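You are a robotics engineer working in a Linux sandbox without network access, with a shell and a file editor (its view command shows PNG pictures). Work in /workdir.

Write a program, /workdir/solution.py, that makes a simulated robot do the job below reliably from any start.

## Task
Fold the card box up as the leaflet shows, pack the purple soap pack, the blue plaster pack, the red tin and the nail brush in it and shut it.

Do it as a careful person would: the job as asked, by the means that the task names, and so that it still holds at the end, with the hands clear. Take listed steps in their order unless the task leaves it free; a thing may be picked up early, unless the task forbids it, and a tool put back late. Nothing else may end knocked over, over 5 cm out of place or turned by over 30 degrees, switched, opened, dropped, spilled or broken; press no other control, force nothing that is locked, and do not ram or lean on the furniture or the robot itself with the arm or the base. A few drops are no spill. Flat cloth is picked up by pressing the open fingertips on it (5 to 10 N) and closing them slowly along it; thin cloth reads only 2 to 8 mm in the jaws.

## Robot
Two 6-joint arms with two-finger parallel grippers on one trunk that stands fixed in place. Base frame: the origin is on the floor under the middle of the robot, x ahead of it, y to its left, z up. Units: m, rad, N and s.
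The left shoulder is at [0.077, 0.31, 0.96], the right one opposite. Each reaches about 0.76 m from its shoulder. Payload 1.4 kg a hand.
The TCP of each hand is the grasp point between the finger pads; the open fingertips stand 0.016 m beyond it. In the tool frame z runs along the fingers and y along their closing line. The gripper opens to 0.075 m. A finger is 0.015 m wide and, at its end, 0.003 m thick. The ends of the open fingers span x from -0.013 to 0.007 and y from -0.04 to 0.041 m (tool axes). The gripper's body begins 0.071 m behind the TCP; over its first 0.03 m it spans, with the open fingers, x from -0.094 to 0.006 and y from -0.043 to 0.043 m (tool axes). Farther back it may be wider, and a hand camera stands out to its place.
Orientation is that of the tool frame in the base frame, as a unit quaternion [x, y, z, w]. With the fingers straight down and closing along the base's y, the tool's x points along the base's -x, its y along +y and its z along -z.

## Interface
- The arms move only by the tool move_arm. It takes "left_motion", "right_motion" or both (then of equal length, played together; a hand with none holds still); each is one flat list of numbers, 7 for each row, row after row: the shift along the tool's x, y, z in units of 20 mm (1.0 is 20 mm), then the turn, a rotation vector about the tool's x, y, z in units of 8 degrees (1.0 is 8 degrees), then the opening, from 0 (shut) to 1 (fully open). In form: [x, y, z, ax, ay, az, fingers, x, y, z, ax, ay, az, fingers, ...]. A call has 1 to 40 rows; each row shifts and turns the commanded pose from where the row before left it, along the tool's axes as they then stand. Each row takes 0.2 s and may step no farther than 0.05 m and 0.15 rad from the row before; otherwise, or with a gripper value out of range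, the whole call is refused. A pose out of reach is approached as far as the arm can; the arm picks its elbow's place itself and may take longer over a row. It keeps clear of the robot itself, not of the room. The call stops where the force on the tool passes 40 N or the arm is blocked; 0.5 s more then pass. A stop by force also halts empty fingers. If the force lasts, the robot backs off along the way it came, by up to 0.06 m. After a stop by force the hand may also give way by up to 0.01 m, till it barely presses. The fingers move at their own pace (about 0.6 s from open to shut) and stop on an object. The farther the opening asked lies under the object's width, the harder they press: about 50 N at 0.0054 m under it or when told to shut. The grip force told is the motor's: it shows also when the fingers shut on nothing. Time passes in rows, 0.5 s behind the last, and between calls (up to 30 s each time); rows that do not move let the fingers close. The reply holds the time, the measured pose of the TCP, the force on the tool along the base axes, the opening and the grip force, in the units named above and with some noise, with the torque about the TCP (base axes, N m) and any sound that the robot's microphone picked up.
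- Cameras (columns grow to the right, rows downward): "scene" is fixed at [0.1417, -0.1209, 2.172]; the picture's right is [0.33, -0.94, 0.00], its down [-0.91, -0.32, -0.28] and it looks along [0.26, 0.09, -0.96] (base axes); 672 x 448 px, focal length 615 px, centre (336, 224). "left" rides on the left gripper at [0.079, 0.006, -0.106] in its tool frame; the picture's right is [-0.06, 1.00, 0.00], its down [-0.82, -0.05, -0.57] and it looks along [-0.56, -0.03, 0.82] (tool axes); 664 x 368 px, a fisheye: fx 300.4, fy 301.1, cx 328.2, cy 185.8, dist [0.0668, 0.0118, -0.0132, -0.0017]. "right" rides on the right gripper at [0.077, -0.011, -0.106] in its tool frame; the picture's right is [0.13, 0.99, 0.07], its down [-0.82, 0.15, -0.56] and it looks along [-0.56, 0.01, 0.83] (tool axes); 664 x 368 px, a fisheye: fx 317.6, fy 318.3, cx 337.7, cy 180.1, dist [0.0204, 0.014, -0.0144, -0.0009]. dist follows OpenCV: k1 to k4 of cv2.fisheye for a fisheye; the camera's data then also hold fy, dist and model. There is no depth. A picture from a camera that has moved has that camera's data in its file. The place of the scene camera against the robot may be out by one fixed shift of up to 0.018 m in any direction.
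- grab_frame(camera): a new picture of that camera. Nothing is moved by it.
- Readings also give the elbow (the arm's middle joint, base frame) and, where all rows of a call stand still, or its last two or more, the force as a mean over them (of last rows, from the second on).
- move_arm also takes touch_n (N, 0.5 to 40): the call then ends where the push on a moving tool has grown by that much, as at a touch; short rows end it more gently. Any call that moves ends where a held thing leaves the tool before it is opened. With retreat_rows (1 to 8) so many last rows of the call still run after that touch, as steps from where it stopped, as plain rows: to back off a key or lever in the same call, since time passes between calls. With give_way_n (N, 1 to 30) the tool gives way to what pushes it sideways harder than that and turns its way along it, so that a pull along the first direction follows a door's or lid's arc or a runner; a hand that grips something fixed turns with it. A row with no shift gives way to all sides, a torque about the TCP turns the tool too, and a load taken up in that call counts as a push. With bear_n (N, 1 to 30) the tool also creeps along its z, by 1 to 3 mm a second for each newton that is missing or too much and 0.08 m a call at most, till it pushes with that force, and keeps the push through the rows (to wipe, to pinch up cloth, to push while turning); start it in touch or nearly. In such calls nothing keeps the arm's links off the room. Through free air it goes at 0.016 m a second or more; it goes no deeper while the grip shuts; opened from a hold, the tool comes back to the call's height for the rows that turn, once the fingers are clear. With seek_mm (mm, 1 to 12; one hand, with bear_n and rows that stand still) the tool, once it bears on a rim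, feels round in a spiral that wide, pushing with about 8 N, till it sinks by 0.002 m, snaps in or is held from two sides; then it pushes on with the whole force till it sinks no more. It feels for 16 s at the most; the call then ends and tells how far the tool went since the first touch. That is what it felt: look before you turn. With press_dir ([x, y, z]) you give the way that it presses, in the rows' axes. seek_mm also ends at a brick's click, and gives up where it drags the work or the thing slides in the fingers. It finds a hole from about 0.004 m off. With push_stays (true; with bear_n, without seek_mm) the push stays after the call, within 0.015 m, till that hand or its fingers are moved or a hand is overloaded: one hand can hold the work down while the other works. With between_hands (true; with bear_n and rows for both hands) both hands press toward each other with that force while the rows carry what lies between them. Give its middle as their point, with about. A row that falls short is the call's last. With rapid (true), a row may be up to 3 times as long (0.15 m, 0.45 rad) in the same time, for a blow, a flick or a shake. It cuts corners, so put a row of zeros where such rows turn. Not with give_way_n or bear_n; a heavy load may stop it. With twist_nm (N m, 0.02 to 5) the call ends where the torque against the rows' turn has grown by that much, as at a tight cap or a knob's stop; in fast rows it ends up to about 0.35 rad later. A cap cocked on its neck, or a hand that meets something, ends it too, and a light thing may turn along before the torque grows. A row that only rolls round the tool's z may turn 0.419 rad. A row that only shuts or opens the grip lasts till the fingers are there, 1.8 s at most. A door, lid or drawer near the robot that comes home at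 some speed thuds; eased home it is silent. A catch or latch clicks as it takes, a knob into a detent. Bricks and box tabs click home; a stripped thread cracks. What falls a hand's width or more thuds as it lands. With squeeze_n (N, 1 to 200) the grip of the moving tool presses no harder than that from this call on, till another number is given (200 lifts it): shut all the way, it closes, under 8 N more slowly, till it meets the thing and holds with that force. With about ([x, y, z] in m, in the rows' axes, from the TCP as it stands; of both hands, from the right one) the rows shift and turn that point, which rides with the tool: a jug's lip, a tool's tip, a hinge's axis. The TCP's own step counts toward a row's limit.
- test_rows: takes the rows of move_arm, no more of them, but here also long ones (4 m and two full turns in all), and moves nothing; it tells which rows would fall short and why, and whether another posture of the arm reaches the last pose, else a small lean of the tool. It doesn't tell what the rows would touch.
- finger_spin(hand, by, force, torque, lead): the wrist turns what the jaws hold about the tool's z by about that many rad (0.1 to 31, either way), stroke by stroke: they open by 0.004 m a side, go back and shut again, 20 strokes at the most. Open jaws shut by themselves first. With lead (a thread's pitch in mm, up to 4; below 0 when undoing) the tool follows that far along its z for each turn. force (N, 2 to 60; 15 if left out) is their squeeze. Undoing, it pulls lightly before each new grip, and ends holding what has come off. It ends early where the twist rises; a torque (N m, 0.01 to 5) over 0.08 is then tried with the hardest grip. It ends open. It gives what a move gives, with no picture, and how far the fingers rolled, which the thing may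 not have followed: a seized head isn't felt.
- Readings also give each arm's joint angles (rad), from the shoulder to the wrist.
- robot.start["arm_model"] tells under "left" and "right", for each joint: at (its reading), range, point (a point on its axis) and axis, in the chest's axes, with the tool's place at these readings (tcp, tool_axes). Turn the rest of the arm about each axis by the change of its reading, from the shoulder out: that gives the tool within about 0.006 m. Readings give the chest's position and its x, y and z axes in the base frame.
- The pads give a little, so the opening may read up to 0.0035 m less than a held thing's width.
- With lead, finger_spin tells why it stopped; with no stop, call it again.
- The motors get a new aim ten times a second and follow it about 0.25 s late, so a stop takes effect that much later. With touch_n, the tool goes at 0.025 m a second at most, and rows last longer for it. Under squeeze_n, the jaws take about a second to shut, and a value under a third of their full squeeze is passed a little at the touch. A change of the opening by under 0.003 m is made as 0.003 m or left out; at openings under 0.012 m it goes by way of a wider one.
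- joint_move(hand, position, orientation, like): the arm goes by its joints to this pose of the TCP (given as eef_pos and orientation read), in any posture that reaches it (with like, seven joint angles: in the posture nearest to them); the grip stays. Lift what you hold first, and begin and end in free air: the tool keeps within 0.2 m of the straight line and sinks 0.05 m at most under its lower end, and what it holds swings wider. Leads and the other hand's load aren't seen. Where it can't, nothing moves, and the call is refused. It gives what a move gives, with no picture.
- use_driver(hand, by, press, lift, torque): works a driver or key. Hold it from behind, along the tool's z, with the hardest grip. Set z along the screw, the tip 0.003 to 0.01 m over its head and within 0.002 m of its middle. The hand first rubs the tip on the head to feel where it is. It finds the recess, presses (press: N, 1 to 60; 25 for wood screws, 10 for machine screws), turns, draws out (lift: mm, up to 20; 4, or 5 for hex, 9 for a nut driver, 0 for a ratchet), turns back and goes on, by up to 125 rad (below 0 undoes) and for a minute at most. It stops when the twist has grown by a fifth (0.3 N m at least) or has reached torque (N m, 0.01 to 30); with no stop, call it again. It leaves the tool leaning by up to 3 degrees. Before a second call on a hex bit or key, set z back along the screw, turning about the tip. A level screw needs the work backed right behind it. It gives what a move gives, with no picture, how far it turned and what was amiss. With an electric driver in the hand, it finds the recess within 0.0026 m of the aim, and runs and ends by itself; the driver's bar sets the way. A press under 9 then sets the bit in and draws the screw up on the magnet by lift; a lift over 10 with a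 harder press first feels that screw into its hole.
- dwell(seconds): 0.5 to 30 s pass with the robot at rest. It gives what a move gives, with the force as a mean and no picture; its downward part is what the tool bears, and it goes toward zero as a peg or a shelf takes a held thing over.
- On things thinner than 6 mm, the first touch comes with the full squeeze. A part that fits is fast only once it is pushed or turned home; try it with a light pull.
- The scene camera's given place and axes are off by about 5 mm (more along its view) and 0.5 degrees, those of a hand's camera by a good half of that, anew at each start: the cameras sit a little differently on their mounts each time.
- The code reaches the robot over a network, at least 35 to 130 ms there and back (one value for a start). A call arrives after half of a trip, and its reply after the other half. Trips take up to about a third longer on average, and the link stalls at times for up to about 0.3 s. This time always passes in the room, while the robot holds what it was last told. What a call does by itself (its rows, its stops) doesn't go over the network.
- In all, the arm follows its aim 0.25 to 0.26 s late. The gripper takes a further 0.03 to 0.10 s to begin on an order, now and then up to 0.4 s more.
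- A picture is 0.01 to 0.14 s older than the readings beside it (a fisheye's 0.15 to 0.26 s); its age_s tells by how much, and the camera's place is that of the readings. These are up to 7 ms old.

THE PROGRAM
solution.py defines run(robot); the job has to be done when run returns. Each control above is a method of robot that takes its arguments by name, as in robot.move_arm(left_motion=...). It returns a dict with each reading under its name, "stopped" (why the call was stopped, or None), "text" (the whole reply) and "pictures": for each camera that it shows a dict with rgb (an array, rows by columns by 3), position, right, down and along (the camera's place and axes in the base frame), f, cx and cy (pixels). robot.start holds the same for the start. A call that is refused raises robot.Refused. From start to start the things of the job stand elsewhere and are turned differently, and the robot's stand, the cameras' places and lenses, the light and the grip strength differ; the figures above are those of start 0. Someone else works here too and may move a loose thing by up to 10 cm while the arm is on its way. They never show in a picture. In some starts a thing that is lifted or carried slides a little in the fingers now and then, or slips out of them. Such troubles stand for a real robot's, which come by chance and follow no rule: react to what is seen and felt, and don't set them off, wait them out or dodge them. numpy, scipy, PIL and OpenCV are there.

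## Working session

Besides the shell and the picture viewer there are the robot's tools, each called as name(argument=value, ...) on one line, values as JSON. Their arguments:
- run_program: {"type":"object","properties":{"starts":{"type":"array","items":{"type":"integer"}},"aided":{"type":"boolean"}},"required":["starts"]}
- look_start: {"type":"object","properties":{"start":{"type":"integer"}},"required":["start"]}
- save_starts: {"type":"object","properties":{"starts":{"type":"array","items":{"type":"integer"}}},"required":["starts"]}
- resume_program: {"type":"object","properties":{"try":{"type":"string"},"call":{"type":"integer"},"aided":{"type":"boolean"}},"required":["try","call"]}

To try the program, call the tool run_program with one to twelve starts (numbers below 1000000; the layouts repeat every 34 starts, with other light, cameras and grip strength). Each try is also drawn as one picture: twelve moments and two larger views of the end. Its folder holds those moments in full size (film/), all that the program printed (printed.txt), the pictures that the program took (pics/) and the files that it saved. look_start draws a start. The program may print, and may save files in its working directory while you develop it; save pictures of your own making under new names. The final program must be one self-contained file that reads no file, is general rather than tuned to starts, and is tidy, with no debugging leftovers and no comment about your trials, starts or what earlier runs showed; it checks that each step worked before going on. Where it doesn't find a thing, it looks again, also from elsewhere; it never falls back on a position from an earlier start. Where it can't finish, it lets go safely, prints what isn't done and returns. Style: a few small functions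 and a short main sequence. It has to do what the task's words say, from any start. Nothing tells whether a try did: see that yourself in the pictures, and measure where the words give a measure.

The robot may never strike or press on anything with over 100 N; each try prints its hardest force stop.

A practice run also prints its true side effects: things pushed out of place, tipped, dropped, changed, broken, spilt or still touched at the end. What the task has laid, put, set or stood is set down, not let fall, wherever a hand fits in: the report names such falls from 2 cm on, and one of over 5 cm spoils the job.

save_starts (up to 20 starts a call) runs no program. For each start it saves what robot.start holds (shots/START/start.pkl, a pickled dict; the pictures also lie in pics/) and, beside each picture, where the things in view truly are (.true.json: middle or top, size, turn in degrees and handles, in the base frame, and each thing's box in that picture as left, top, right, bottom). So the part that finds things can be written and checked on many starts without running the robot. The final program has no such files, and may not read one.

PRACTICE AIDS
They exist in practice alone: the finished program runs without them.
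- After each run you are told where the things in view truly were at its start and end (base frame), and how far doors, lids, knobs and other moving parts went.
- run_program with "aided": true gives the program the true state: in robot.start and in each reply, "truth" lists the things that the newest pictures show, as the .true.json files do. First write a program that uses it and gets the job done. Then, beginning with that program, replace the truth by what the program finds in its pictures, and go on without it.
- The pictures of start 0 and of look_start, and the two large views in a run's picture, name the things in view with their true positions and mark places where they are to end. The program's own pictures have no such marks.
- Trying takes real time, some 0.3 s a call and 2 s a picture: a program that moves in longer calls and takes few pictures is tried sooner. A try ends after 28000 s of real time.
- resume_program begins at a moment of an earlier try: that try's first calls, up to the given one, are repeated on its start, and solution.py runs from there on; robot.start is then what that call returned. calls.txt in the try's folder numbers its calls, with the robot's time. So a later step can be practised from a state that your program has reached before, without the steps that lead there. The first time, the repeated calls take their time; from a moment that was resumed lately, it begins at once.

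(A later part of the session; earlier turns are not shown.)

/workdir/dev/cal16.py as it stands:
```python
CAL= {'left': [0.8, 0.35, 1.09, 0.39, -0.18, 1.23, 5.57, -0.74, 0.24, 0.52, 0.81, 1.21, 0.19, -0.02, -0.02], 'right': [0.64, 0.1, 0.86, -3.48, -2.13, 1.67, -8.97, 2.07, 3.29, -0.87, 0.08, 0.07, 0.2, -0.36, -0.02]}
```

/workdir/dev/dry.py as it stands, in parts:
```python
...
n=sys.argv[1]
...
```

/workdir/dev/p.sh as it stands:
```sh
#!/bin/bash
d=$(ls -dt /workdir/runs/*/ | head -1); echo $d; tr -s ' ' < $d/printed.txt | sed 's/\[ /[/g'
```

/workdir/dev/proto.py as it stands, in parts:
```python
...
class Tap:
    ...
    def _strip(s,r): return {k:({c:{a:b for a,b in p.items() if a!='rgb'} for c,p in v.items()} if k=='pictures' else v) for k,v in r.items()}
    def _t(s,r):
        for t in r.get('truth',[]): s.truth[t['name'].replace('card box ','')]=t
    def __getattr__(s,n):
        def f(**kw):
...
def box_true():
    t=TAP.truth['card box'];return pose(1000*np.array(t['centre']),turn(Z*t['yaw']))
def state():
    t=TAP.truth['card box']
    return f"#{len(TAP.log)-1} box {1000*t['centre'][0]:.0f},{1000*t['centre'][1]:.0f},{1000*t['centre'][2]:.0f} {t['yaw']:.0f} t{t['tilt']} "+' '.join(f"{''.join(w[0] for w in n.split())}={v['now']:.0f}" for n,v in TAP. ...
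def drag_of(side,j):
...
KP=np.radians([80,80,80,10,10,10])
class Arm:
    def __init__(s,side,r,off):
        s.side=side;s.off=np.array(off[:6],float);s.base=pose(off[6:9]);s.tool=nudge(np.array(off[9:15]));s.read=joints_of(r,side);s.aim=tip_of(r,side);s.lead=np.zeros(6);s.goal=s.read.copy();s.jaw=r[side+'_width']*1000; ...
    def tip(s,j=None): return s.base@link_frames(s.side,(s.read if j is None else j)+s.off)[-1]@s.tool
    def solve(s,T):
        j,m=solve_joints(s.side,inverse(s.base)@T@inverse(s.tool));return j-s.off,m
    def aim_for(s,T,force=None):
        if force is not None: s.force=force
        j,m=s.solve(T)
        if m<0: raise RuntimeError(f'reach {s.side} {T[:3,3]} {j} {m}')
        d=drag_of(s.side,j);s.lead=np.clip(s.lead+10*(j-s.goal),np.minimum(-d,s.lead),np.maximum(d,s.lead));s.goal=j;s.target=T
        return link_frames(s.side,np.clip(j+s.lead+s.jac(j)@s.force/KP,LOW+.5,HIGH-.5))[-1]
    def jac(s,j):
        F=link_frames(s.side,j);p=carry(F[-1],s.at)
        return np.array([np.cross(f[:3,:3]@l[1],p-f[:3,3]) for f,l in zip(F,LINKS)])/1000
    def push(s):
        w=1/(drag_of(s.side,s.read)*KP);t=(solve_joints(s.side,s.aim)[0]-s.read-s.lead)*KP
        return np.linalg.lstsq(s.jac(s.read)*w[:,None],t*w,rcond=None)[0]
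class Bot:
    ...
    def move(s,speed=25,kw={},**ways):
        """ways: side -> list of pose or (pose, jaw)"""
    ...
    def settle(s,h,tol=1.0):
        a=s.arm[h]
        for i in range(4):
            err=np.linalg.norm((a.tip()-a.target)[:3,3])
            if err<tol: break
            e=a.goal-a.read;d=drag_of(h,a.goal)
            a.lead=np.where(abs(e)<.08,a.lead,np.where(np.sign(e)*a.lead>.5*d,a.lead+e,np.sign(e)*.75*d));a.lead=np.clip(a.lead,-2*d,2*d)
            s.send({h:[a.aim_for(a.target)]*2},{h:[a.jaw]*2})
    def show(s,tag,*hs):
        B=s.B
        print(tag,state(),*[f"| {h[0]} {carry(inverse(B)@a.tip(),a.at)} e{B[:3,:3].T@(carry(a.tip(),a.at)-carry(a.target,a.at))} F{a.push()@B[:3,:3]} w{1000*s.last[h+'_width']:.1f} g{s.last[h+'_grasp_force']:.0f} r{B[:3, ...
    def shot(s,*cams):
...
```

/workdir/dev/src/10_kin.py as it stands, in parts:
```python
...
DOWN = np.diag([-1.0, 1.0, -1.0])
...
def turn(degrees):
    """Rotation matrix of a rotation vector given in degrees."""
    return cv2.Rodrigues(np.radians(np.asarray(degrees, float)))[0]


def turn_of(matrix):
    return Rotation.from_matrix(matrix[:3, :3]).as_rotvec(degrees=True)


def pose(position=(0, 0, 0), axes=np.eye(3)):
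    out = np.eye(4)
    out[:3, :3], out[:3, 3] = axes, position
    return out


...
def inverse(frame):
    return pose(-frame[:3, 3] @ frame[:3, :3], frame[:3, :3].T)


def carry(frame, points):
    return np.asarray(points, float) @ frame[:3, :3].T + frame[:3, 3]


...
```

```bash
cd /workdir; dev/p.sh
```

```text
/workdir/runs/011_start16/
lid flap #2 box 402,-131,743 -3 t0 lf=34 | l [-7. 287.7 0.5] e[-7. -0.9 -0.4] F[0.3 0.5 -7.4] w69.4 g0 r[-0.4 0.7 -1. ]
 in #3 box 402,-127,743 -3 t0 lf=33 | l [-7.5 285.5 -1.4] e[-7.5 10.2 -3.1] F[-0.4 -1.7 -14.6] w42.8 g0 r[1.3 1.2 -0.8]
 sq #4 box 402,-126,743 -3 t0 lf=40 | l [-6.8 283.3 1.9] e[-6.8 8.5 0.1] F[0.1 -1.6 -15.5] w28.2 g17 r[1.4 1.6 0.1]
!! stopped stopped in row 6 (left hand): the held thing left the tool; the commanded pose is now the measured one
 phi15 #5 box 400,-127,743 -3 t0 lf=103 | l [-5.6 269.2 -3.3] e[0. 0. 0.] F[0. 0.1 -0.2] w2.5 g19 r[0. 0. 0.]
 phi28 #6 box 402,-130,743 -3 t0 lf=114 | l [-3.3 265.6 -9.6] e[-3.3 4.6 -1.7] F[0.8 -1.8 -8.7] w3.1 g22 r[-0.1 1.2 0.3]
 rel #7 box 402,-130,743 -3 t0 lf=59
dwell #9 box 402,-130,743 -3 t0 lf=59
over #12 box 396,-159,743 -3 t0 lf=31 | l [-7.5 291.3 22.7] e[-7.5 -16.4 -13.8] F[-0.1 -1. -2.9] w0.0 g37 r[-3. 1.9 -1.8]
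 to100 #13 box 395,-181,743 -2 t0 lf=31 | l [-13.4 268.1 24.2] e[-13.4 -10.2 -17.8] F[-0.5 -0.4 -0.3] w0.0 g38 r[-2.5 3.2 -0.6]
 to130 #14 box 396,-192,743 -1 t0 lf=22 | l [-14.7 267. 17. ] e[-14.7 8.8 -15.6] F[-1.1 -0.6 1.7] w0.0 g38 r[1. 3.1 0.7]
 to155 #15 box 398,-208,743 -1 t0 lf=14 | l [-12.8 257. 7.6] e[-12.8 10. -10.4] F[0.2 -1. -1.2] w0.0 g38 r[1.9 3. 0.3]
 rel #16 box 398,-209,743 -1 t0 lf=36
over #21 box 396,-243,743 -2 t0 lf=26 | l [2.5 287.4 20.1] e[2.5 -32.6 -4.9] F[-0.9 -1.1 1.8] w0.0 g38 r[-7.1 -0.2 -2.1]
 to130 #22 box 395,-249,743 -2 t0 lf=22 | l [-12.4 269.8 15.1] e[-12.4 11.6 -17.5] F[-0.6 -0.4 -0.1] w0.0 g38 r[2.1 3.1 0.4]
 to160 #23 box 397,-254,743 -2 t0 lf=4 | l [-8.9 258.2 4.1] e[-8.9 12.6 -10.5] F[-0.2 -1.4 -0.6] w0.0 g38 r[2.3 2.2 0.6]
 to180 #25 box 397,-253,743 -3 t0 | l [-12.2 263.1 1.3] e[-12.2 20.1 1.3] F[1.6 -2.3 -7.3] w0.0 g38 r[4.4 2.4 0.7]
 rel #26 box 398,-241,742 -3 t0 lf=19
right side #29 box 398,-241,742 -3 t0 lf=19 | r [99.4 -33.3 -0.3] e[-0.2 -3.3 -1.2] F[-0. 0.6 -9.6] w68.5 g0 r[-0.5 0.2 -0.2]
 in #30 box 399,-241,743 -3 t0 lf=19 | r [99.6 -33.7 -0.8] e[5.4 -3.7 -2. ] F[-0.4 0.6 -13.2] w59.5 g0 r[-0.7 -1. -0.1]
 sq #31 box 398,-242,743 -3 t0 lf=19 rs=1 | r [100.3 -33.9 -0.1] e[6.6 -3.9 -1.4] F[-0.6 0.5 -12.2] w43.7 g14 r[-0.7 -1.6 -0.1]
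 phi5 #32 box 398,-242,742 -3 t0 lf=19 rs=11 | r [94.7 -33.9 -0.3] e[12.3 -3.9 -1.2] F[-1. 0.5 -12.5] w43.7 g14 r[-0.7 -2.5 -0.1]
 phi15 #33 box 398,-242,742 -3 t0 lf=19 rs=21 | r [93.6 -33.1 -0.4] e[11.1 -3.1 -0. ] F[-1.5 0.1 -11.3] w43.7 g14 r[-0.7 -2.5 -0.1]
 phi30 #34 box 393,-241,743 -3 t0 lf=19 rs=3 | r [79.9 -35.5 -7.5] e[-3.4 -5.5 -5.3] F[-1.2 0.3 -10.3] w25.7 g0 r[-1.3 0.6 -0.5]
 phi45 #35 box 393,-242,743 -3 t0 lf=19 rs=3 | r [69.1 -36.2 -21. ] e[-9. -6.2 -11. ] F[-2. 0.4 -9.8] w0.0 g10 r[-1.5 1.9 -0.8]
 rel #36 box 390,-241,743 -4 t0 lf=19 rs=4
dwell #38 box 390,-241,743 -4 t0 lf=19 rs=4
 
```

```bash
cd /workdir/dev
python3 - <<'EOF'
s=open('proto.py').read()
s=s.replace("    t=TAP.truth['card box'];return pose(1000*np.array(t['centre']),turn(Z*t['yaw']))",
"""    t=TAP.truth['card box'];now={x['name'].replace('card box ',''):x for x in TAP.fresh}
    P={'left side':(-96.6,0),'right side':(96.6,0),'front wall':(0,-81.6),'back wall':(0,81.6)}
    a=np.array([(0,0)]+[P[k] for k in P if k in now]);c=1000*np.array([t['centre']]+[now[k]['pivot'] for k in P if k in now])
    x=least_squares(lambda x:np.r_[(carry(pose((x[0],x[1],0),turn(Z*x[2])),np.c_[a,0*a[:,0]])-c)[:,:2].ravel(),x[2]-t['yaw']],[*c[0,:2],t['yaw']]).x
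    return pose((x[0],x[1],BOXZ),turn(Z*x[2]))
BOXZ=742.5""")
s=s.replace("    def _t(s,r):\n","    def _t(s,r):\n        s.fresh=r.get('truth',[])\n")
s=s.replace("if abs(v.get('now',0))>0.5","if abs(v.get('now',0))>1.5 and (FOCUS is None or ''.join(w[0] for w in n.split()) in FOCUS)")
s=s.replace("def state():","FOCUS=None\ndef focus(*a):\n    global FOCUS;FOCUS=a or None\ndef state():")
s=s.replace(" r{B[:3,:3].T@turn_of(a.tip()@inverse(a.target))}\"","\"").replace("{carry(inverse(B)@a.tip(),a.at)} e{B[:3,:3].T@(carry(a.tip(),a.at)-carry(a.target,a.at))} F{a.push()@B[:3,:3]}","{I(carry(inverse(B)@a.tip(),a.at))} e{I(B[:3,:3].T@(carry(a.tip(),a.at)-carry(a.target,a.at)))} F{I(a.push()@B[:3,:3])}")
s=s.replace("class Arm:","def I(v): return ','.join(str(int(round(x))) for x in v)\nclass Arm:")
open('proto.py','w').write(s)
EOF
cat > prim.py <<'EOF'
for h in CAL: CAL[h][9:]=[0]*6
CAL['left'][8]+=4.5;CAL['right'][8]+=2
def angle(name): return TAP.truth.get(name,{'now':0})['now']
def sind(a): return np.sin(np.radians(a))
def cosd(a): return np.cos(np.radians(a))
def jawpose(B,hinge,out,heading):
    A=lambda phi:turn(np.cross(out,Z)*phi)@turn(Z*heading)@DOWN;f=-np.sign(A(0)[:,1]@out)
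    return f,lambda d,w,phi,z=0:B@pose(np.array(hinge,float)-d*out+Z*(1.5+z),A(phi))@pose((0,-f*w/2,0))
def pinch(b,h,hinge,out,length,heading,name,phi,sq=8,N=10):
    b.B=B=box_true();f,P=jawpose(B,hinge,out,heading);a=b.arm[h]
    t0=angle(name);span=length*cosd(t0);d=7;w0=span+d+7;p0=-3;a.at=np.array([0,f*w0*.3,0])
    b.move(kw=dict(squeeze_n=200),**{h:[(P(d,w0,p0,25+length*sind(t0)),w0),P(d,w0,p0,12+length*sind(t0))]});b.settle(h,2)
    b.move(speed=6,**{h:[P(d,w0,p0),(P(d,w0,p0),w0,-N*Z)]})
    a.jaw=0;w=span-3
    b.move(speed=3,kw=dict(squeeze_n=sq),**{h:[(P(3,w,p0),0,-N*Z)]*2});b.show(f'{name} sq{sq}',h)
    w=1000*b.last[h+'_width'];a.at=np.array([0,f*w/2,0])
    b.move(speed=6,**{h:[(P(0,w,phi),0,-N*Z)]});b.show(f' phi{phi}',h)
    w=1000*b.last[h+'_width'];a.jaw=w
    b.move(speed=12,kw=dict(squeeze_n=200),**{h:[(P(0,w0,phi/2),w0,-3*Z),P(5,w0,5,15),P(5,w0,0,55)]});b.show(' rel')
def sweep(b,h,hinge,out,length,heading,name,angles,N=11,d=49,r=30):
    b.B=B=box_true();f,P=jawpose(B,hinge,out,heading);a=b.arm[h];a.at=np.array([0,f*37,0])
    d=min(d,70-length*cosd(angle(name)))
    b.move(**{h:[(P(d,75,0,65),75)]});b.settle(h,2)
    b.move(speed=8,**{h:[P(d,75,2),(P(d,75,2),75,-N*Z)]});b.show(f'sweep d{d:.0f}',h)
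    def Q(t):
        x,z=d+r*cosd(t),r*sind(t);w=np.hypot(x,z);return P(d,w,np.degrees(np.arctan2(z,x))),w,-N*Z
    t0=85
    for t in angles:
        a.at=np.array([0,f*Q(t)[1]/2,0])
        b.move(speed=5,**{h:[Q(u) for u in np.linspace(t0,t,3)[1:]]});b.show(f' t{t}',h);t0=t
    T,w,_=Q(t);b.move(speed=8,**{h:[(T,w),(P(d,65,25,10),65),(P(d,75,10,65),75)]});b.show(' rel')
EOF
cat > e8.py <<'EOF'
def main(robot):
    b=Bot(robot,CAL)
    for args,sq,ab in((('right',(96.6,-30,0),X,51.2,-90,'right side'),9,'rs'),(('right',(-96.6,-30,0),-X,51.2,90,'left side'),7,'ls')):
        focus(ab)
        for k in range(5):
            t=angle(args[-1])
            if t>52: break
            pinch(b,*args,36 if t<25 else 27,sq if t<3 else 14 if t<15 else 22)
        if t>45: sweep(b,*args,(90,120,145,160))
        b.move(right=pose((380,-200,860),DOWN))
EOF
cat src/10_kin.py proto.py cal16.py prim.py e8.py > ../solution.py; python3 dry.py 16
```

```text
dry ok
```

run_program(starts=[16], aided=true)

```text
start 16: the program ran to its end; ended at 128 s after 68 calls; force stops 1, the hardest at 40 N; side effects: none; picture: runs/012_start16/film.png
truly, at the start (base frame, m): card box middle [0.412, -0.129, 0.742], turned 1.0 degrees; purple soap pack middle [0.484, 0.269, 0.752], turned 66.0 degrees; card box inside top [0.412, -0.127, 0.744], turned 1.0 degrees; blue plaster pack middle [0.373, -0.433, 0.75], turned -16.0 degrees; red tin middle [0.596, 0.329, 0.75], turned -70.0 degrees; nail brush middle [0.553, -0.408, 0.752], turned 9.0 degrees; card box lid flap middle [0.408, 0.178, 0.742], turned to 0.0 degrees (shut 90.0, open 0.0); card box inner wall middle [0.414, -0.294, 0.742], turned to -0.0 degrees (shut 90.0, open 0.0); card box left front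 ear middle [0.291, -0.238, 0.742], turned to -0.0 degrees (shut 90.0, open 0.0); card box wall top middle [0.414, -0.265, 0.742], turned to -0.0 degrees (shut 90.0, open 0.0); card box left lid wing middle [0.297, 0.082, 0.742], turned to 0.0 degrees (shut 90.0, open 0.0); card box front wall middle [0.413, -0.236, 0.742], turned to -0.0 degrees (shut 90.0, open 0.0); card box lid middle [0.409, 0.08, 0.742], turned to 0.0 degrees (shut 90.0, open 0.0)
truly, at the end (base frame, m): card box middle [0.428, -0.129, 0.743], turned -1.0 degrees; purple soap pack middle [0.484, 0.269, 0.752], turned 66.0 degrees; card box inside top [0.428, -0.127, 0.744], turned -1.0 degrees; blue plaster pack middle [0.373, -0.433, 0.75], turned -16.0 degrees; red tin middle [0.596, 0.329, 0.75], turned -70.0 degrees; nail brush middle [0.553, -0.408, 0.752], turned 9.0 degrees; card box left front ear middle [0.313, -0.233, 0.763], turned to 0.0 degrees (shut 90.0, open 0.0); card box front wall middle [0.425, -0.236, 0.743], turned to 0.2 degrees (shut 90.0, open 0.0); card box left side middle [0.316, -0.126, 0.763], turned to 53.0 degrees (shut 90.0, open 0.0); card box wall top middle [0.425, -0.265, 0.743], turned to -0.1 degrees (shut 90.0, open 0.0); card box inner wall middle [0.424, -0.293, 0.743], turned to -0.0 degrees (shut 90.0, open 0.0); card box right front ear middle [0.547, -0.239, 0.743], turned to 0.1 degrees (shut 90.0, open 0.0); card box left back ear middle [0.319, -0.019, 0.763], turned to 0.0 degrees (shut 90.0, open 0.0); card box back wall middle [0.431, -0.022, 0.743], turned to 0.0 degrees (shut 90.0, open 0.0); card box right side middle [0.55, -0.132, 0.743], turned to 0.6 degrees (shut 90.0, open 0.0); card box right back ear middle [0.553, -0.025, 0.743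], turned to 0.1 degrees (shut 90.0, open 0.0)
truly, parts that move: card box lid flap turns from 90 (shut) to 0 (open) degrees: 0 at the start, 0 to 0 on the way, 0 at the end; card box inner wall turns from 90 (shut) to 0 (open) degrees: -0 at the start, -0 to -0 on the way, -0 at the end; card box left front ear turns from 90 (shut) to 0 (open) degrees: -0 at the start, -0 to -0 on the way, 0 at the end; card box wall top turns from 90 (shut) to 0 (open) degrees: -0 at the start, -0.1 to -0 on the way, -0.1 at the end; card box left lid wing turns from 90 (shut) to 0 (open) degrees: 0 at the start, 0 to 0.1 on the way, 0.1 at the end; card box front wall turns from 90 (shut) to 0 (open) degrees: -0 at the start, -0 to 0.6 on the way, 0.2 at the end; card box lid turns from 90 (shut) to 0 (open) degrees: 0 at the start, 0 to 0 on the way, 0 at the end; card box right side turns from 90 (shut) to 0 (open) degrees: 0 at the start, 0 to 1.9 on the way, 0.6 at the end
```

```bash
cd /workdir; dev/p.sh
```

```text
/workdir/runs/012_start16/
right side sq9 #6 box 412,-129,743 1 t0 | r 102,-32,-1 e4,-2,-2 F-1,0,-8 w50.5 g4
 phi36 #7 box 408,-130,742 0 t0 | r 82,-36,-10 e-15,-6,-11 F0,0,-9 w10.2 g0
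 rel #8 box 412,-129,743 0 t0 
right side sq9 #14 box 412,-129,743 0 t0 | r 103,-30,0 e4,0,-2 F0,0,-8 w50.2 g3
 phi36 #15 box 409,-130,742 0 t0 | r 84,-34,-8 e-13,-4,-10 F1,0,-10 w16.1 g0
 rel #16 box 412,-130,743 0 t0 
right side sq9 #23 box 411,-130,743 0 t0 | r 102,-30,-2 e4,0,-3 F0,-1,-7 w49.0 g4
 phi36 #24 box 409,-131,742 -1 t0 | r 84,-34,-8 e-13,-4,-9 F1,0,-10 w17.4 g0
 rel #25 box 412,-130,743 -1 t0 
right side sq9 #31 box 410,-130,743 -1 t0 rs=2 | r 104,-30,-1 e6,0,-2 F-1,0,-7 w42.8 g6
 phi36 #32 box 406,-132,743 -2 t0 | r 83,-35,-8 e-13,-5,-10 F1,1,-10 w6.5 g0
 rel #33 box 409,-131,743 -1 t0 
right side sq9 #36 box 411,-131,742 -1 t0 | r 101,-29,-1 e3,1,-2 F0,0,-8 w57.3 g6
 phi36 #37 box 411,-134,742 -1 t0 | r 72,-39,-13 e-25,-9,-15 F1,0,-9 w0.0 g0
 rel #38 box 417,-132,743 0 t0 
left side sq7 #43 box 416,-132,742 -1 t0 | r -103,-32,1 e-5,-2,0 F1,0,-12 w54.6 g8
 phi36 #44 box 417,-132,743 -1 t0 ls=8 | r -89,-30,-3 e7,0,-4 F-1,0,-10 w36.0 g0
 rel #45 box 417,-132,743 -1 t0 ls=8
left side sq14 #49 box 416,-132,743 -1 t0 ls=8 | r -103,-31,2 e-5,-1,0 F1,-1,-13 w51.5 g10
 phi36 #50 box 417,-132,742 -1 t0 ls=46 | r -96,-31,2 e0,-1,0 F0,0,-10 w46.5 g10
 rel #51 box 418,-132,743 -1 t0 ls=18
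left side sq22 #55 box 418,-131,743 -1 t0 ls=19 | r -103,-32,2 e-5,-2,0 F1,0,-13 w46.5 g14
 phi36 #56 box 418,-132,742 -1 t0 ls=60 | r -97,-31,5 e0,-1,4 F0,0,-10 w40.0 g16
 rel #57 box 421,-131,743 -1 t0 ls=24
left side sq22 #60 box 421,-131,743 -1 t0 ls=26 | r -103,-32,2 e-6,-2,1 F1,0,-13 w43.4 g15
 phi36 #61 box 422,-131,742 -1 t0 ls=72 | r -95,-31,8 e2,-1,7 F-1,0,-12 w31.9 g12
!! stopped stopped in row 2 (right hand): the force on the tool passed its limit at 40 N (the readings are from after the stop); the commanded pose is now the measured one
 rel #62 box 429,-129,742 -1 t0 ls=33
left side sq22 #65 box 429,-129,743 -1 t0 ls=39 | r -100,-33,2 e-3,-3,0 F1,0,-11 w37.8 g6
 phi27 #66 box 428,-129,742 -1 t0 ls=107 | r -84,-32,-5 e13,-2,-6 F-1,1,-8 w5.0 g10
 rel #67 box 428,-129,743 -1 t0 ls=53
 
```

```bash
cd /workdir; ls; ls dev dev/src runs; cat dev/src/10_kin.py
```

```text
dev
pics
runs
shots
solution.py
start0
v
dev:
base0.py
cal0.py
cal1.py
cal16.py
cal2.py
cam0.py
dry.py
e1.py
e2.py
e3.py
e4.py
e5.py
e6.py
e7.py
e8.py
fit0.py
geo.py
geo2.py
kin.py
kin0.py
kp.py
mont.py
p.sh
prim.py
proto.py
src

dev/src:
10_kin.py

runs:
003_start18
004_start16
004_start50
005_start16
006_start16
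007_start16
008_start16
009_start16
010_start16
011_start16
012_start16
import cv2
import numpy as np
from scipy.ndimage import gaussian_filter1d, map_coordinates
from scipy.optimize import least_squares
from scipy.spatial.transform import Rotation

# ---------------------------------------------------------------- poses (mm, degrees)

X, Y, Z = np.eye(3)
DOWN = np.diag([-1.0, 1.0, -1.0])


def unit(v):
    v = np.asarray(v, float)
    return v / (np.linalg.norm(v, axis=-1, keepdims=True) + 1e-12)


def turn(degrees):
    """Rotation matrix of a rotation vector given in degrees."""
    return cv2.Rodrigues(np.radians(np.asarray(degrees, float)))[0]


def turn_of(matrix):
    return Rotation.from_matrix(matrix[:3, :3]).as_rotvec(degrees=True)


def pose(position=(0, 0, 0), axes=np.eye(3)):
    out = np.eye(4)
    out[:3, :3], out[:3, 3] = axes, position
    return out


def nudge(six):
    return pose(six[:3], turn(six[3:]))


def inverse(frame):
    return pose(-frame[:3, 3] @ frame[:3, :3], frame[:3, :3].T)


def carry(frame, points):
    return np.asarray(points, float) @ frame[:3, :3].T + frame[:3, 3]


def blend(a, b, share):
    twist = turn_of(a[:3, :3].T @ b[:3, :3])
    return pose(a[:3, 3] + share * (b[:3, 3] - a[:3, 3]), a[:3, :3] @ turn(share * twist))


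# ---------------------------------------------------------------- arm geometry

SIDE = {"left": 1, "right": -1}
LINKS = [((0, 0, 0), Z), ((20, 0, 0), Y), ((0, 0, 264), Y), ((245, 0, 60), Y), ((0, 0, -74), X), ((0, 0, 0), Z)]
LOW = np.array([-148.0, -88, -88, -178, -88, -118])
HIGH = np.array([148.0, 118, 85, -2, 88, 118])
TIP = pose((0, 0, 16))  # the fingertips' frame in the tool frame
FLANGE = pose((-44, 0, -166.3), DOWN) @ TIP
JAW = 75.0


def joints_of(reply, side):
    q, s = np.degrees(reply[side + "_joint angles"]), SIDE[side]
    return np.array([-s * q[0], q[1], q[3] - 90, q[4] - 90, s * (q[5] - 90), s * q[6]])


def tip_of(reply, side):
    axes = Rotation.from_quat(reply[side + "_orientation"]).as_matrix()
    return pose(1000 * np.array(reply[side + "_eef_pos"]), axes) @ TIP


def shoulder(side):
    return np.array([60.0, 300 * SIDE[side], 960])


def link_frames(side, joints):
    """The frames of the six joints and, last, of the fingertips."""
    frame, out = pose(shoulder(side)), []
    for (offset, axis), angle in zip(LINKS, joints):
        frame = frame @ pose(offset, turn(axis * angle))
        out.append(frame)
    return out + [frame @ FLANGE]


def solve_joints(side, tip):
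    """Joint angles for a fingertip pose and their margin to the limits (negative: out of reach)."""
    flange = tip @ inverse(FLANGE)
    wrist = flange[:3, 3] - shoulder(side)
    yaw = np.arctan2(wrist[1], wrist[0])
    m = turn(-Z * np.degrees(yaw)) @ flange[:3, :3]
    pitch = np.arctan2(m[0, 2], m[2, 2])
    out, up = np.hypot(*wrist[:2]) - 20 + 74 * np.sin(pitch), wrist[2] + 74 * np.cos(pitch)
    span, upper, fore = np.hypot(out, up), 264, np.hypot(245, 60)
    bend = np.arccos(np.clip((span**2 - upper**2 - fore**2) / (2 * upper * fore), -1, 1))
    lift = np.arctan2(out, up) - np.arctan2(fore * np.sin(bend), upper + fore * np.cos(bend))
    elbow = bend - np.arctan2(245, 60)
    sway, roll = -np.arcsin(np.clip(m[1, 2], -1, 1)), np.arctan2(m[1, 0], m[1, 1])
    joints = np.degrees([yaw, lift, elbow, pitch - lift - elbow, sway, roll])
    return joints, min((joints - LOW).min(), (HIGH - joints).min(), upper + fore - span)
```

```bash
cd /workdir/dev; cat proto.py cal16.py prim.py e8.py; cat p.sh; cat dry.py
```

```text
import pickle
class Tap:
    """logs every call"""
    def __init__(s,robot): s._r=robot;s.start=robot.start;s.Refused=robot.Refused;s.log=[dict(name='start',kw={},r=s._strip(robot.start))];s.truth={};s._t(robot.start)
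    def _strip(s,r): return {k:({c:{a:b for a,b in p.items() if a!='rgb'} for c,p in v.items()} if k=='pictures' else v) for k,v in r.items()}
    def _t(s,r):
        s.fresh=r.get('truth',[])
        for t in r.get('truth',[]): s.truth[t['name'].replace('card box ','')]=t
    def __getattr__(s,n):
        def f(**kw):
            r=getattr(s._r,n)(**kw);s.log.append(dict(name=n,kw=kw,r=s._strip(r)));s._t(r);return r
        return f
np.set_printoptions(suppress=True,precision=1,linewidth=220)
def run(robot):
    global TAP
    TAP=Tap(robot)
    try: main(TAP)
    except Exception:
        import traceback;print(traceback.format_exc()[-700:])
    finally:
        pickle.dump(TAP.log,open('log.pkl','wb'));print(' '*3000)
def box_true():
    t=TAP.truth['card box'];now={x['name'].replace('card box ',''):x for x in TAP.fresh}
    P={'left side':(-96.6,0),'right side':(96.6,0),'front wall':(0,-81.6),'back wall':(0,81.6)}
    a=np.array([(0,0)]+[P[k] for k in P if k in now]);c=1000*np.array([t['centre']]+[now[k]['pivot'] for k in P if k in now])
    x=least_squares(lambda x:np.r_[(carry(pose((x[0],x[1],0),turn(Z*x[2])),np.c_[a,0*a[:,0]])-c)[:,:2].ravel(),x[2]-t['yaw']],[*c[0,:2],t['yaw']]).x
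    return pose((x[0],x[1],BOXZ),turn(Z*x[2]))
BOXZ=742.5
FOCUS=None
def focus(*a):
    global FOCUS;FOCUS=a or None
def state():
    t=TAP.truth['card box']
    return f"#{len(TAP.log)-1} box {1000*t['centre'][0]:.0f},{1000*t['centre'][1]:.0f},{1000*t['centre'][2]:.0f} {t['yaw']:.0f} t{t['tilt']} "+' '.join(f"{''.join(w[0] for w in n.split())}={v['now']:.0f}" for n,v in TAP.truth.items() if abs(v.get('now',0))>1.5 and (FOCUS is None or ''.join(w[0] for w in n.split()) in FOCUS))
def drag_of(side,j):
    F=link_frames(side,j);r=lambda k:np.hypot(*(F[k][:2,3]-shoulder(side)[:2]))-20
    tau=(1.47*r(2)/2+.98*(r(2)+r(3))/2+.87*r(4)+.7*(r(4)+r(6))/2)*9.8e-3
    return np.array([.22,.2+.11*abs(tau),.85,.7,.7,.55])*.9
KP=np.radians([80,80,80,10,10,10])
def I(v): return ','.join(str(int(round(x))) for x in v)
class Arm:
    def __init__(s,side,r,off):
        s.side=side;s.off=np.array(off[:6],float);s.base=pose(off[6:9]);s.tool=nudge(np.array(off[9:15]));s.read=joints_of(r,side);s.aim=tip_of(r,side);s.lead=np.zeros(6);s.goal=s.read.copy();s.jaw=r[side+'_width']*1000;s.target=s.tip();s.force=np.zeros(3);s.at=np.zeros(3)
    def tip(s,j=None): return s.base@link_frames(s.side,(s.read if j is None else j)+s.off)[-1]@s.tool
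    def solve(s,T):
        j,m=solve_joints(s.side,inverse(s.base)@T@inverse(s.tool));return j-s.off,m
    def aim_for(s,T,force=None):
        if force is not None: s.force=force
        j,m=s.solve(T)
        if m<0: raise RuntimeError(f'reach {s.side} {T[:3,3]} {j} {m}')
        d=drag_of(s.side,j);s.lead=np.clip(s.lead+10*(j-s.goal),np.minimum(-d,s.lead),np.maximum(d,s.lead));s.goal=j;s.target=T
        return link_frames(s.side,np.clip(j+s.lead+s.jac(j)@s.force/KP,LOW+.5,HIGH-.5))[-1]
    def jac(s,j):
        F=link_frames(s.side,j);p=carry(F[-1],s.at)
        return np.array([np.cross(f[:3,:3]@l[1],p-f[:3,3]) for f,l in zip(F,LINKS)])/1000
    def push(s):
        w=1/(drag_of(s.side,s.read)*KP);t=(solve_joints(s.side,s.aim)[0]-s.read-s.lead)*KP
        return np.linalg.lstsq(s.jac(s.read)*w[:,None],t*w,rcond=None)[0]
class Bot:
    def __init__(s,robot,cal):
        s.robot=robot;s.arm={h:Arm(h,robot.start,cal[h]) for h in SIDE};s.last=robot.start
    def note(s,r):
        s.last=r
        for h in SIDE: s.arm[h].read=joints_of(r,h)
        if r['stopped']:
            print('!! stopped',r['stopped'])
            for h,a in s.arm.items(): a.aim=tip_of(r,h);a.lead*=0;a.force=np.zeros(3);a.goal=a.read.copy();a.target=a.tip()
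        for l in r['text'].split('\n'):
            if not l.startswith(('left_','right_','chest','time_s','stops so far','stopped','left joints allow','right joints allow')): print('   >>',l)
        return r
    def send(s,aims,jaws,**kw):
        rows={h:[] for h in aims}
        for k in range(len(next(iter(aims.values())))):
            st={h:TIP@inverse(s.arm[h].aim)@aims[h][k]@inverse(TIP) for h in aims}
            n=int(max(max(np.linalg.norm(d[:3,3])/45,np.linalg.norm(turn_of(d))/8) for d in st.values()))+1
            for h in aims:
                for i in range(n):
                    d=inverse(blend(np.eye(4),st[h],i/n))@blend(np.eye(4),st[h],(i+1)/n)
                    rows[h].append([*d[:3,3]/20,*turn_of(d)/8,np.clip(jaws[h][k]/JAW,0,1)])
                s.arm[h].aim=aims[h][k];s.arm[h].jaw=jaws[h][k]
        for k in range(0,len(rows[h]),40):
            r=s.note(s.robot.move_arm(**{h+'_motion':[float(v) for v in np.ravel(rows[h][k:k+40])] for h in rows},**kw))
        return r
    def move(s,speed=25,kw={},**ways):
        """ways: side -> list of pose or (pose, jaw)"""
        ways={h:(w if isinstance(w,list) else [w]) for h,w in ways.items()}
        aims={h:[] for h in ways};jaws={h:[] for h in ways};jw={h:s.arm[h].jaw for h in ways}
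        for k in range(max(map(len,ways.values()))):
            seg={};fo={}
            for h,w in ways.items():
                e=w[min(k,len(w)-1)];e=e if isinstance(e,tuple) else (e,jw[h]);T,g=e[:2];fo[h]=(s.arm[h].force,np.array(e[2] if len(e)>2 else (0,0,0),float));seg[h]=(s.arm[h].target,T,jw[h],g);jw[h]=g
            n=int(max(max(np.linalg.norm((b-a)[:3,3])/speed,np.linalg.norm(turn_of(inverse(a)@b))/min(6,speed),abs(g1-g0)/speed) for a,b,g0,g1 in seg.values()))+1
            for h,(a,b,g0,g1) in seg.items():
                for i in range(1,n+1): aims[h].append(s.arm[h].aim_for(blend(a,b,i/n),fo[h][0]+(fo[h][1]-fo[h][0])*i/n));jaws[h].append(g0+(g1-g0)*i/n)
        for h in ways: aims[h].append(aims[h][-1]);jaws[h].append(jaws[h][-1])
        return s.send(aims,jaws,**kw)
    def settle(s,h,tol=1.0):
        a=s.arm[h]
        for i in range(4):
            err=np.linalg.norm((a.tip()-a.target)[:3,3])
            if err<tol: break
            e=a.goal-a.read;d=drag_of(h,a.goal)
            a.lead=np.where(abs(e)<.08,a.lead,np.where(np.sign(e)*a.lead>.5*d,a.lead+e,np.sign(e)*.75*d));a.lead=np.clip(a.lead,-2*d,2*d)
            s.send({h:[a.aim_for(a.target)]*2},{h:[a.jaw]*2})
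    def show(s,tag,*hs):
        B=s.B
        print(tag,state(),*[f"| {h[0]} {I(carry(inverse(B)@a.tip(),a.at))} e{I(B[:3,:3].T@(carry(a.tip(),a.at)-carry(a.target,a.at)))} F{I(a.push()@B[:3,:3])} w{1000*s.last[h+'_width']:.1f} g{s.last[h+'_grasp_force']:.0f}" for h,a in s.arm.items() if h in hs])
    def shot(s,*cams):
        return [s.robot.grab_frame(camera=c)['pictures'][c] for c in cams]
CAL= {'left': [0.8, 0.35, 1.09, 0.39, -0.18, 1.23, 5.57, -0.74, 0.24, 0.52, 0.81, 1.21, 0.19, -0.02, -0.02], 'right': [0.64, 0.1, 0.86, -3.48, -2.13, 1.67, -8.97, 2.07, 3.29, -0.87, 0.08, 0.07, 0.2, -0.36, -0.02]}
for h in CAL: CAL[h][9:]=[0]*6
CAL['left'][8]+=4.5;CAL['right'][8]+=2
def angle(name): return TAP.truth.get(name,{'now':0})['now']
def sind(a): return np.sin(np.radians(a))
def cosd(a): return np.cos(np.radians(a))
def jawpose(B,hinge,out,heading):
    A=lambda phi:turn(np.cross(out,Z)*phi)@turn(Z*heading)@DOWN;f=-np.sign(A(0)[:,1]@out)
    return f,lambda d,w,phi,z=0:B@pose(np.array(hinge,float)-d*out+Z*(1.5+z),A(phi))@pose((0,-f*w/2,0))
def pinch(b,h,hinge,out,length,heading,name,phi,sq=8,N=10):
    b.B=B=box_true();f,P=jawpose(B,hinge,out,heading);a=b.arm[h]
    t0=angle(name);span=length*cosd(t0);d=7;w0=span+d+7;p0=-3;a.at=np.array([0,f*w0*.3,0])
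    b.move(kw=dict(squeeze_n=200),**{h:[(P(d,w0,p0,25+length*sind(t0)),w0),P(d,w0,p0,12+length*sind(t0))]});b.settle(h,2)
    b.move(speed=6,**{h:[P(d,w0,p0),(P(d,w0,p0),w0,-N*Z)]})
    a.jaw=0;w=span-3
    b.move(speed=3,kw=dict(squeeze_n=sq),**{h:[(P(3,w,p0),0,-N*Z)]*2});b.show(f'{name} sq{sq}',h)
    w=1000*b.last[h+'_width'];a.at=np.array([0,f*w/2,0])
    b.move(speed=6,**{h:[(P(0,w,phi),0,-N*Z)]});b.show(f' phi{phi}',h)
    w=1000*b.last[h+'_width'];a.jaw=w
    b.move(speed=12,kw=dict(squeeze_n=200),**{h:[(P(0,w0,phi/2),w0,-3*Z),P(5,w0,5,15),P(5,w0,0,55)]});b.show(' rel')
def sweep(b,h,hinge,out,length,heading,name,angles,N=11,d=49,r=30):
    b.B=B=box_true();f,P=jawpose(B,hinge,out,heading);a=b.arm[h];a.at=np.array([0,f*37,0])
    d=min(d,70-length*cosd(angle(name)))
    b.move(**{h:[(P(d,75,0,65),75)]});b.settle(h,2)
    b.move(speed=8,**{h:[P(d,75,2),(P(d,75,2),75,-N*Z)]});b.show(f'sweep d{d:.0f}',h)
    def Q(t):
        x,z=d+r*cosd(t),r*sind(t);w=np.hypot(x,z);return P(d,w,np.degrees(np.arctan2(z,x))),w,-N*Z
    t0=85
    for t in angles:
        a.at=np.array([0,f*Q(t)[1]/2,0])
        b.move(speed=5,**{h:[Q(u) for u in np.linspace(t0,t,3)[1:]]});b.show(f' t{t}',h);t0=t
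    T,w,_=Q(t);b.move(speed=8,**{h:[(T,w),(P(d,65,25,10),65),(P(d,75,10,65),75)]});b.show(' rel')
def main(robot):
    b=Bot(robot,CAL)
    for args,sq,ab in((('right',(96.6,-30,0),X,51.2,-90,'right side'),9,'rs'),(('right',(-96.6,-30,0),-X,51.2,90,'left side'),7,'ls')):
        focus(ab)
        for k in range(5):
            t=angle(args[-1])
            if t>52: break
            pinch(b,*args,36 if t<25 else 27,sq if t<3 else 14 if t<15 else 22)
        if t>45: sweep(b,*args,(90,120,145,160))
        b.move(right=pose((380,-200,860),DOWN))
#!/bin/bash
d=$(ls -dt /workdir/runs/*/ | head -1); echo $d; tr -s ' ' < $d/printed.txt | sed 's/\[ /[/g'
"""ideal kinematic dry run of solution.py; prints only problems"""
import sys,pickle,json,glob,io,contextlib,os
exec(open('/workdir/solution.py').read())
n=sys.argv[1]
class Mock:
    Refused=ValueError
    def __init__(s):
        s.start=pickle.load(open(f'/workdir/shots/{n}/start.pkl','rb'))
        s.start['truth']=[t for f in glob.glob(f'/workdir/shots/{n}/pics/*.true.json') for t in json.load(open(f))['things']]
        s.T={h:tip_of(s.start,h)@inverse(TIP) for h in SIDE};s.r=dict(s.start);s.r['text']=''
    def move_arm(s,**kw):
        s.r=dict(s.r)
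        for h in SIDE:
            for row in np.reshape(kw.get(h+'_motion',[]),(-1,7)):
                s.T[h]=s.T[h]@nudge(np.r_[row[:3]*20,row[3:6]*8]);s.r[h+'_width']=row[6]*.075
            j=solve_joints(h,s.T[h]@TIP)[0];g=SIDE[h]
            s.r[h+'_joint angles']=np.radians([-g*j[0],j[1],0,j[2]+90,j[3]+90,g*j[4]+90,g*j[5]]);s.r[h+'_eef_pos']=s.T[h][:3,3]/1e3;s.r[h+'_orientation']=Rotation.from_matrix(s.T[h][:3,:3]).as_quat()
        return s.r
    def dwell(s,**k): return s.r
    def test_rows(s,**k): return s.r
    def joint_move(s,hand,position,orientation,**k):
        s.T[hand]=pose(np.array(position)*1e3,Rotation.from_quat(orientation).as_matrix());return s.move_arm()
    def grab_frame(s,camera): return s.start
os.chdir('/tmp');o=io.StringIO()
with contextlib.redirect_stdout(o): run(Mock())
t=o.getvalue();print(t[t.rfind('File "<string>"',0,t.find('Error'))-300:].strip() if 'Error' in t else 'dry ok')
```

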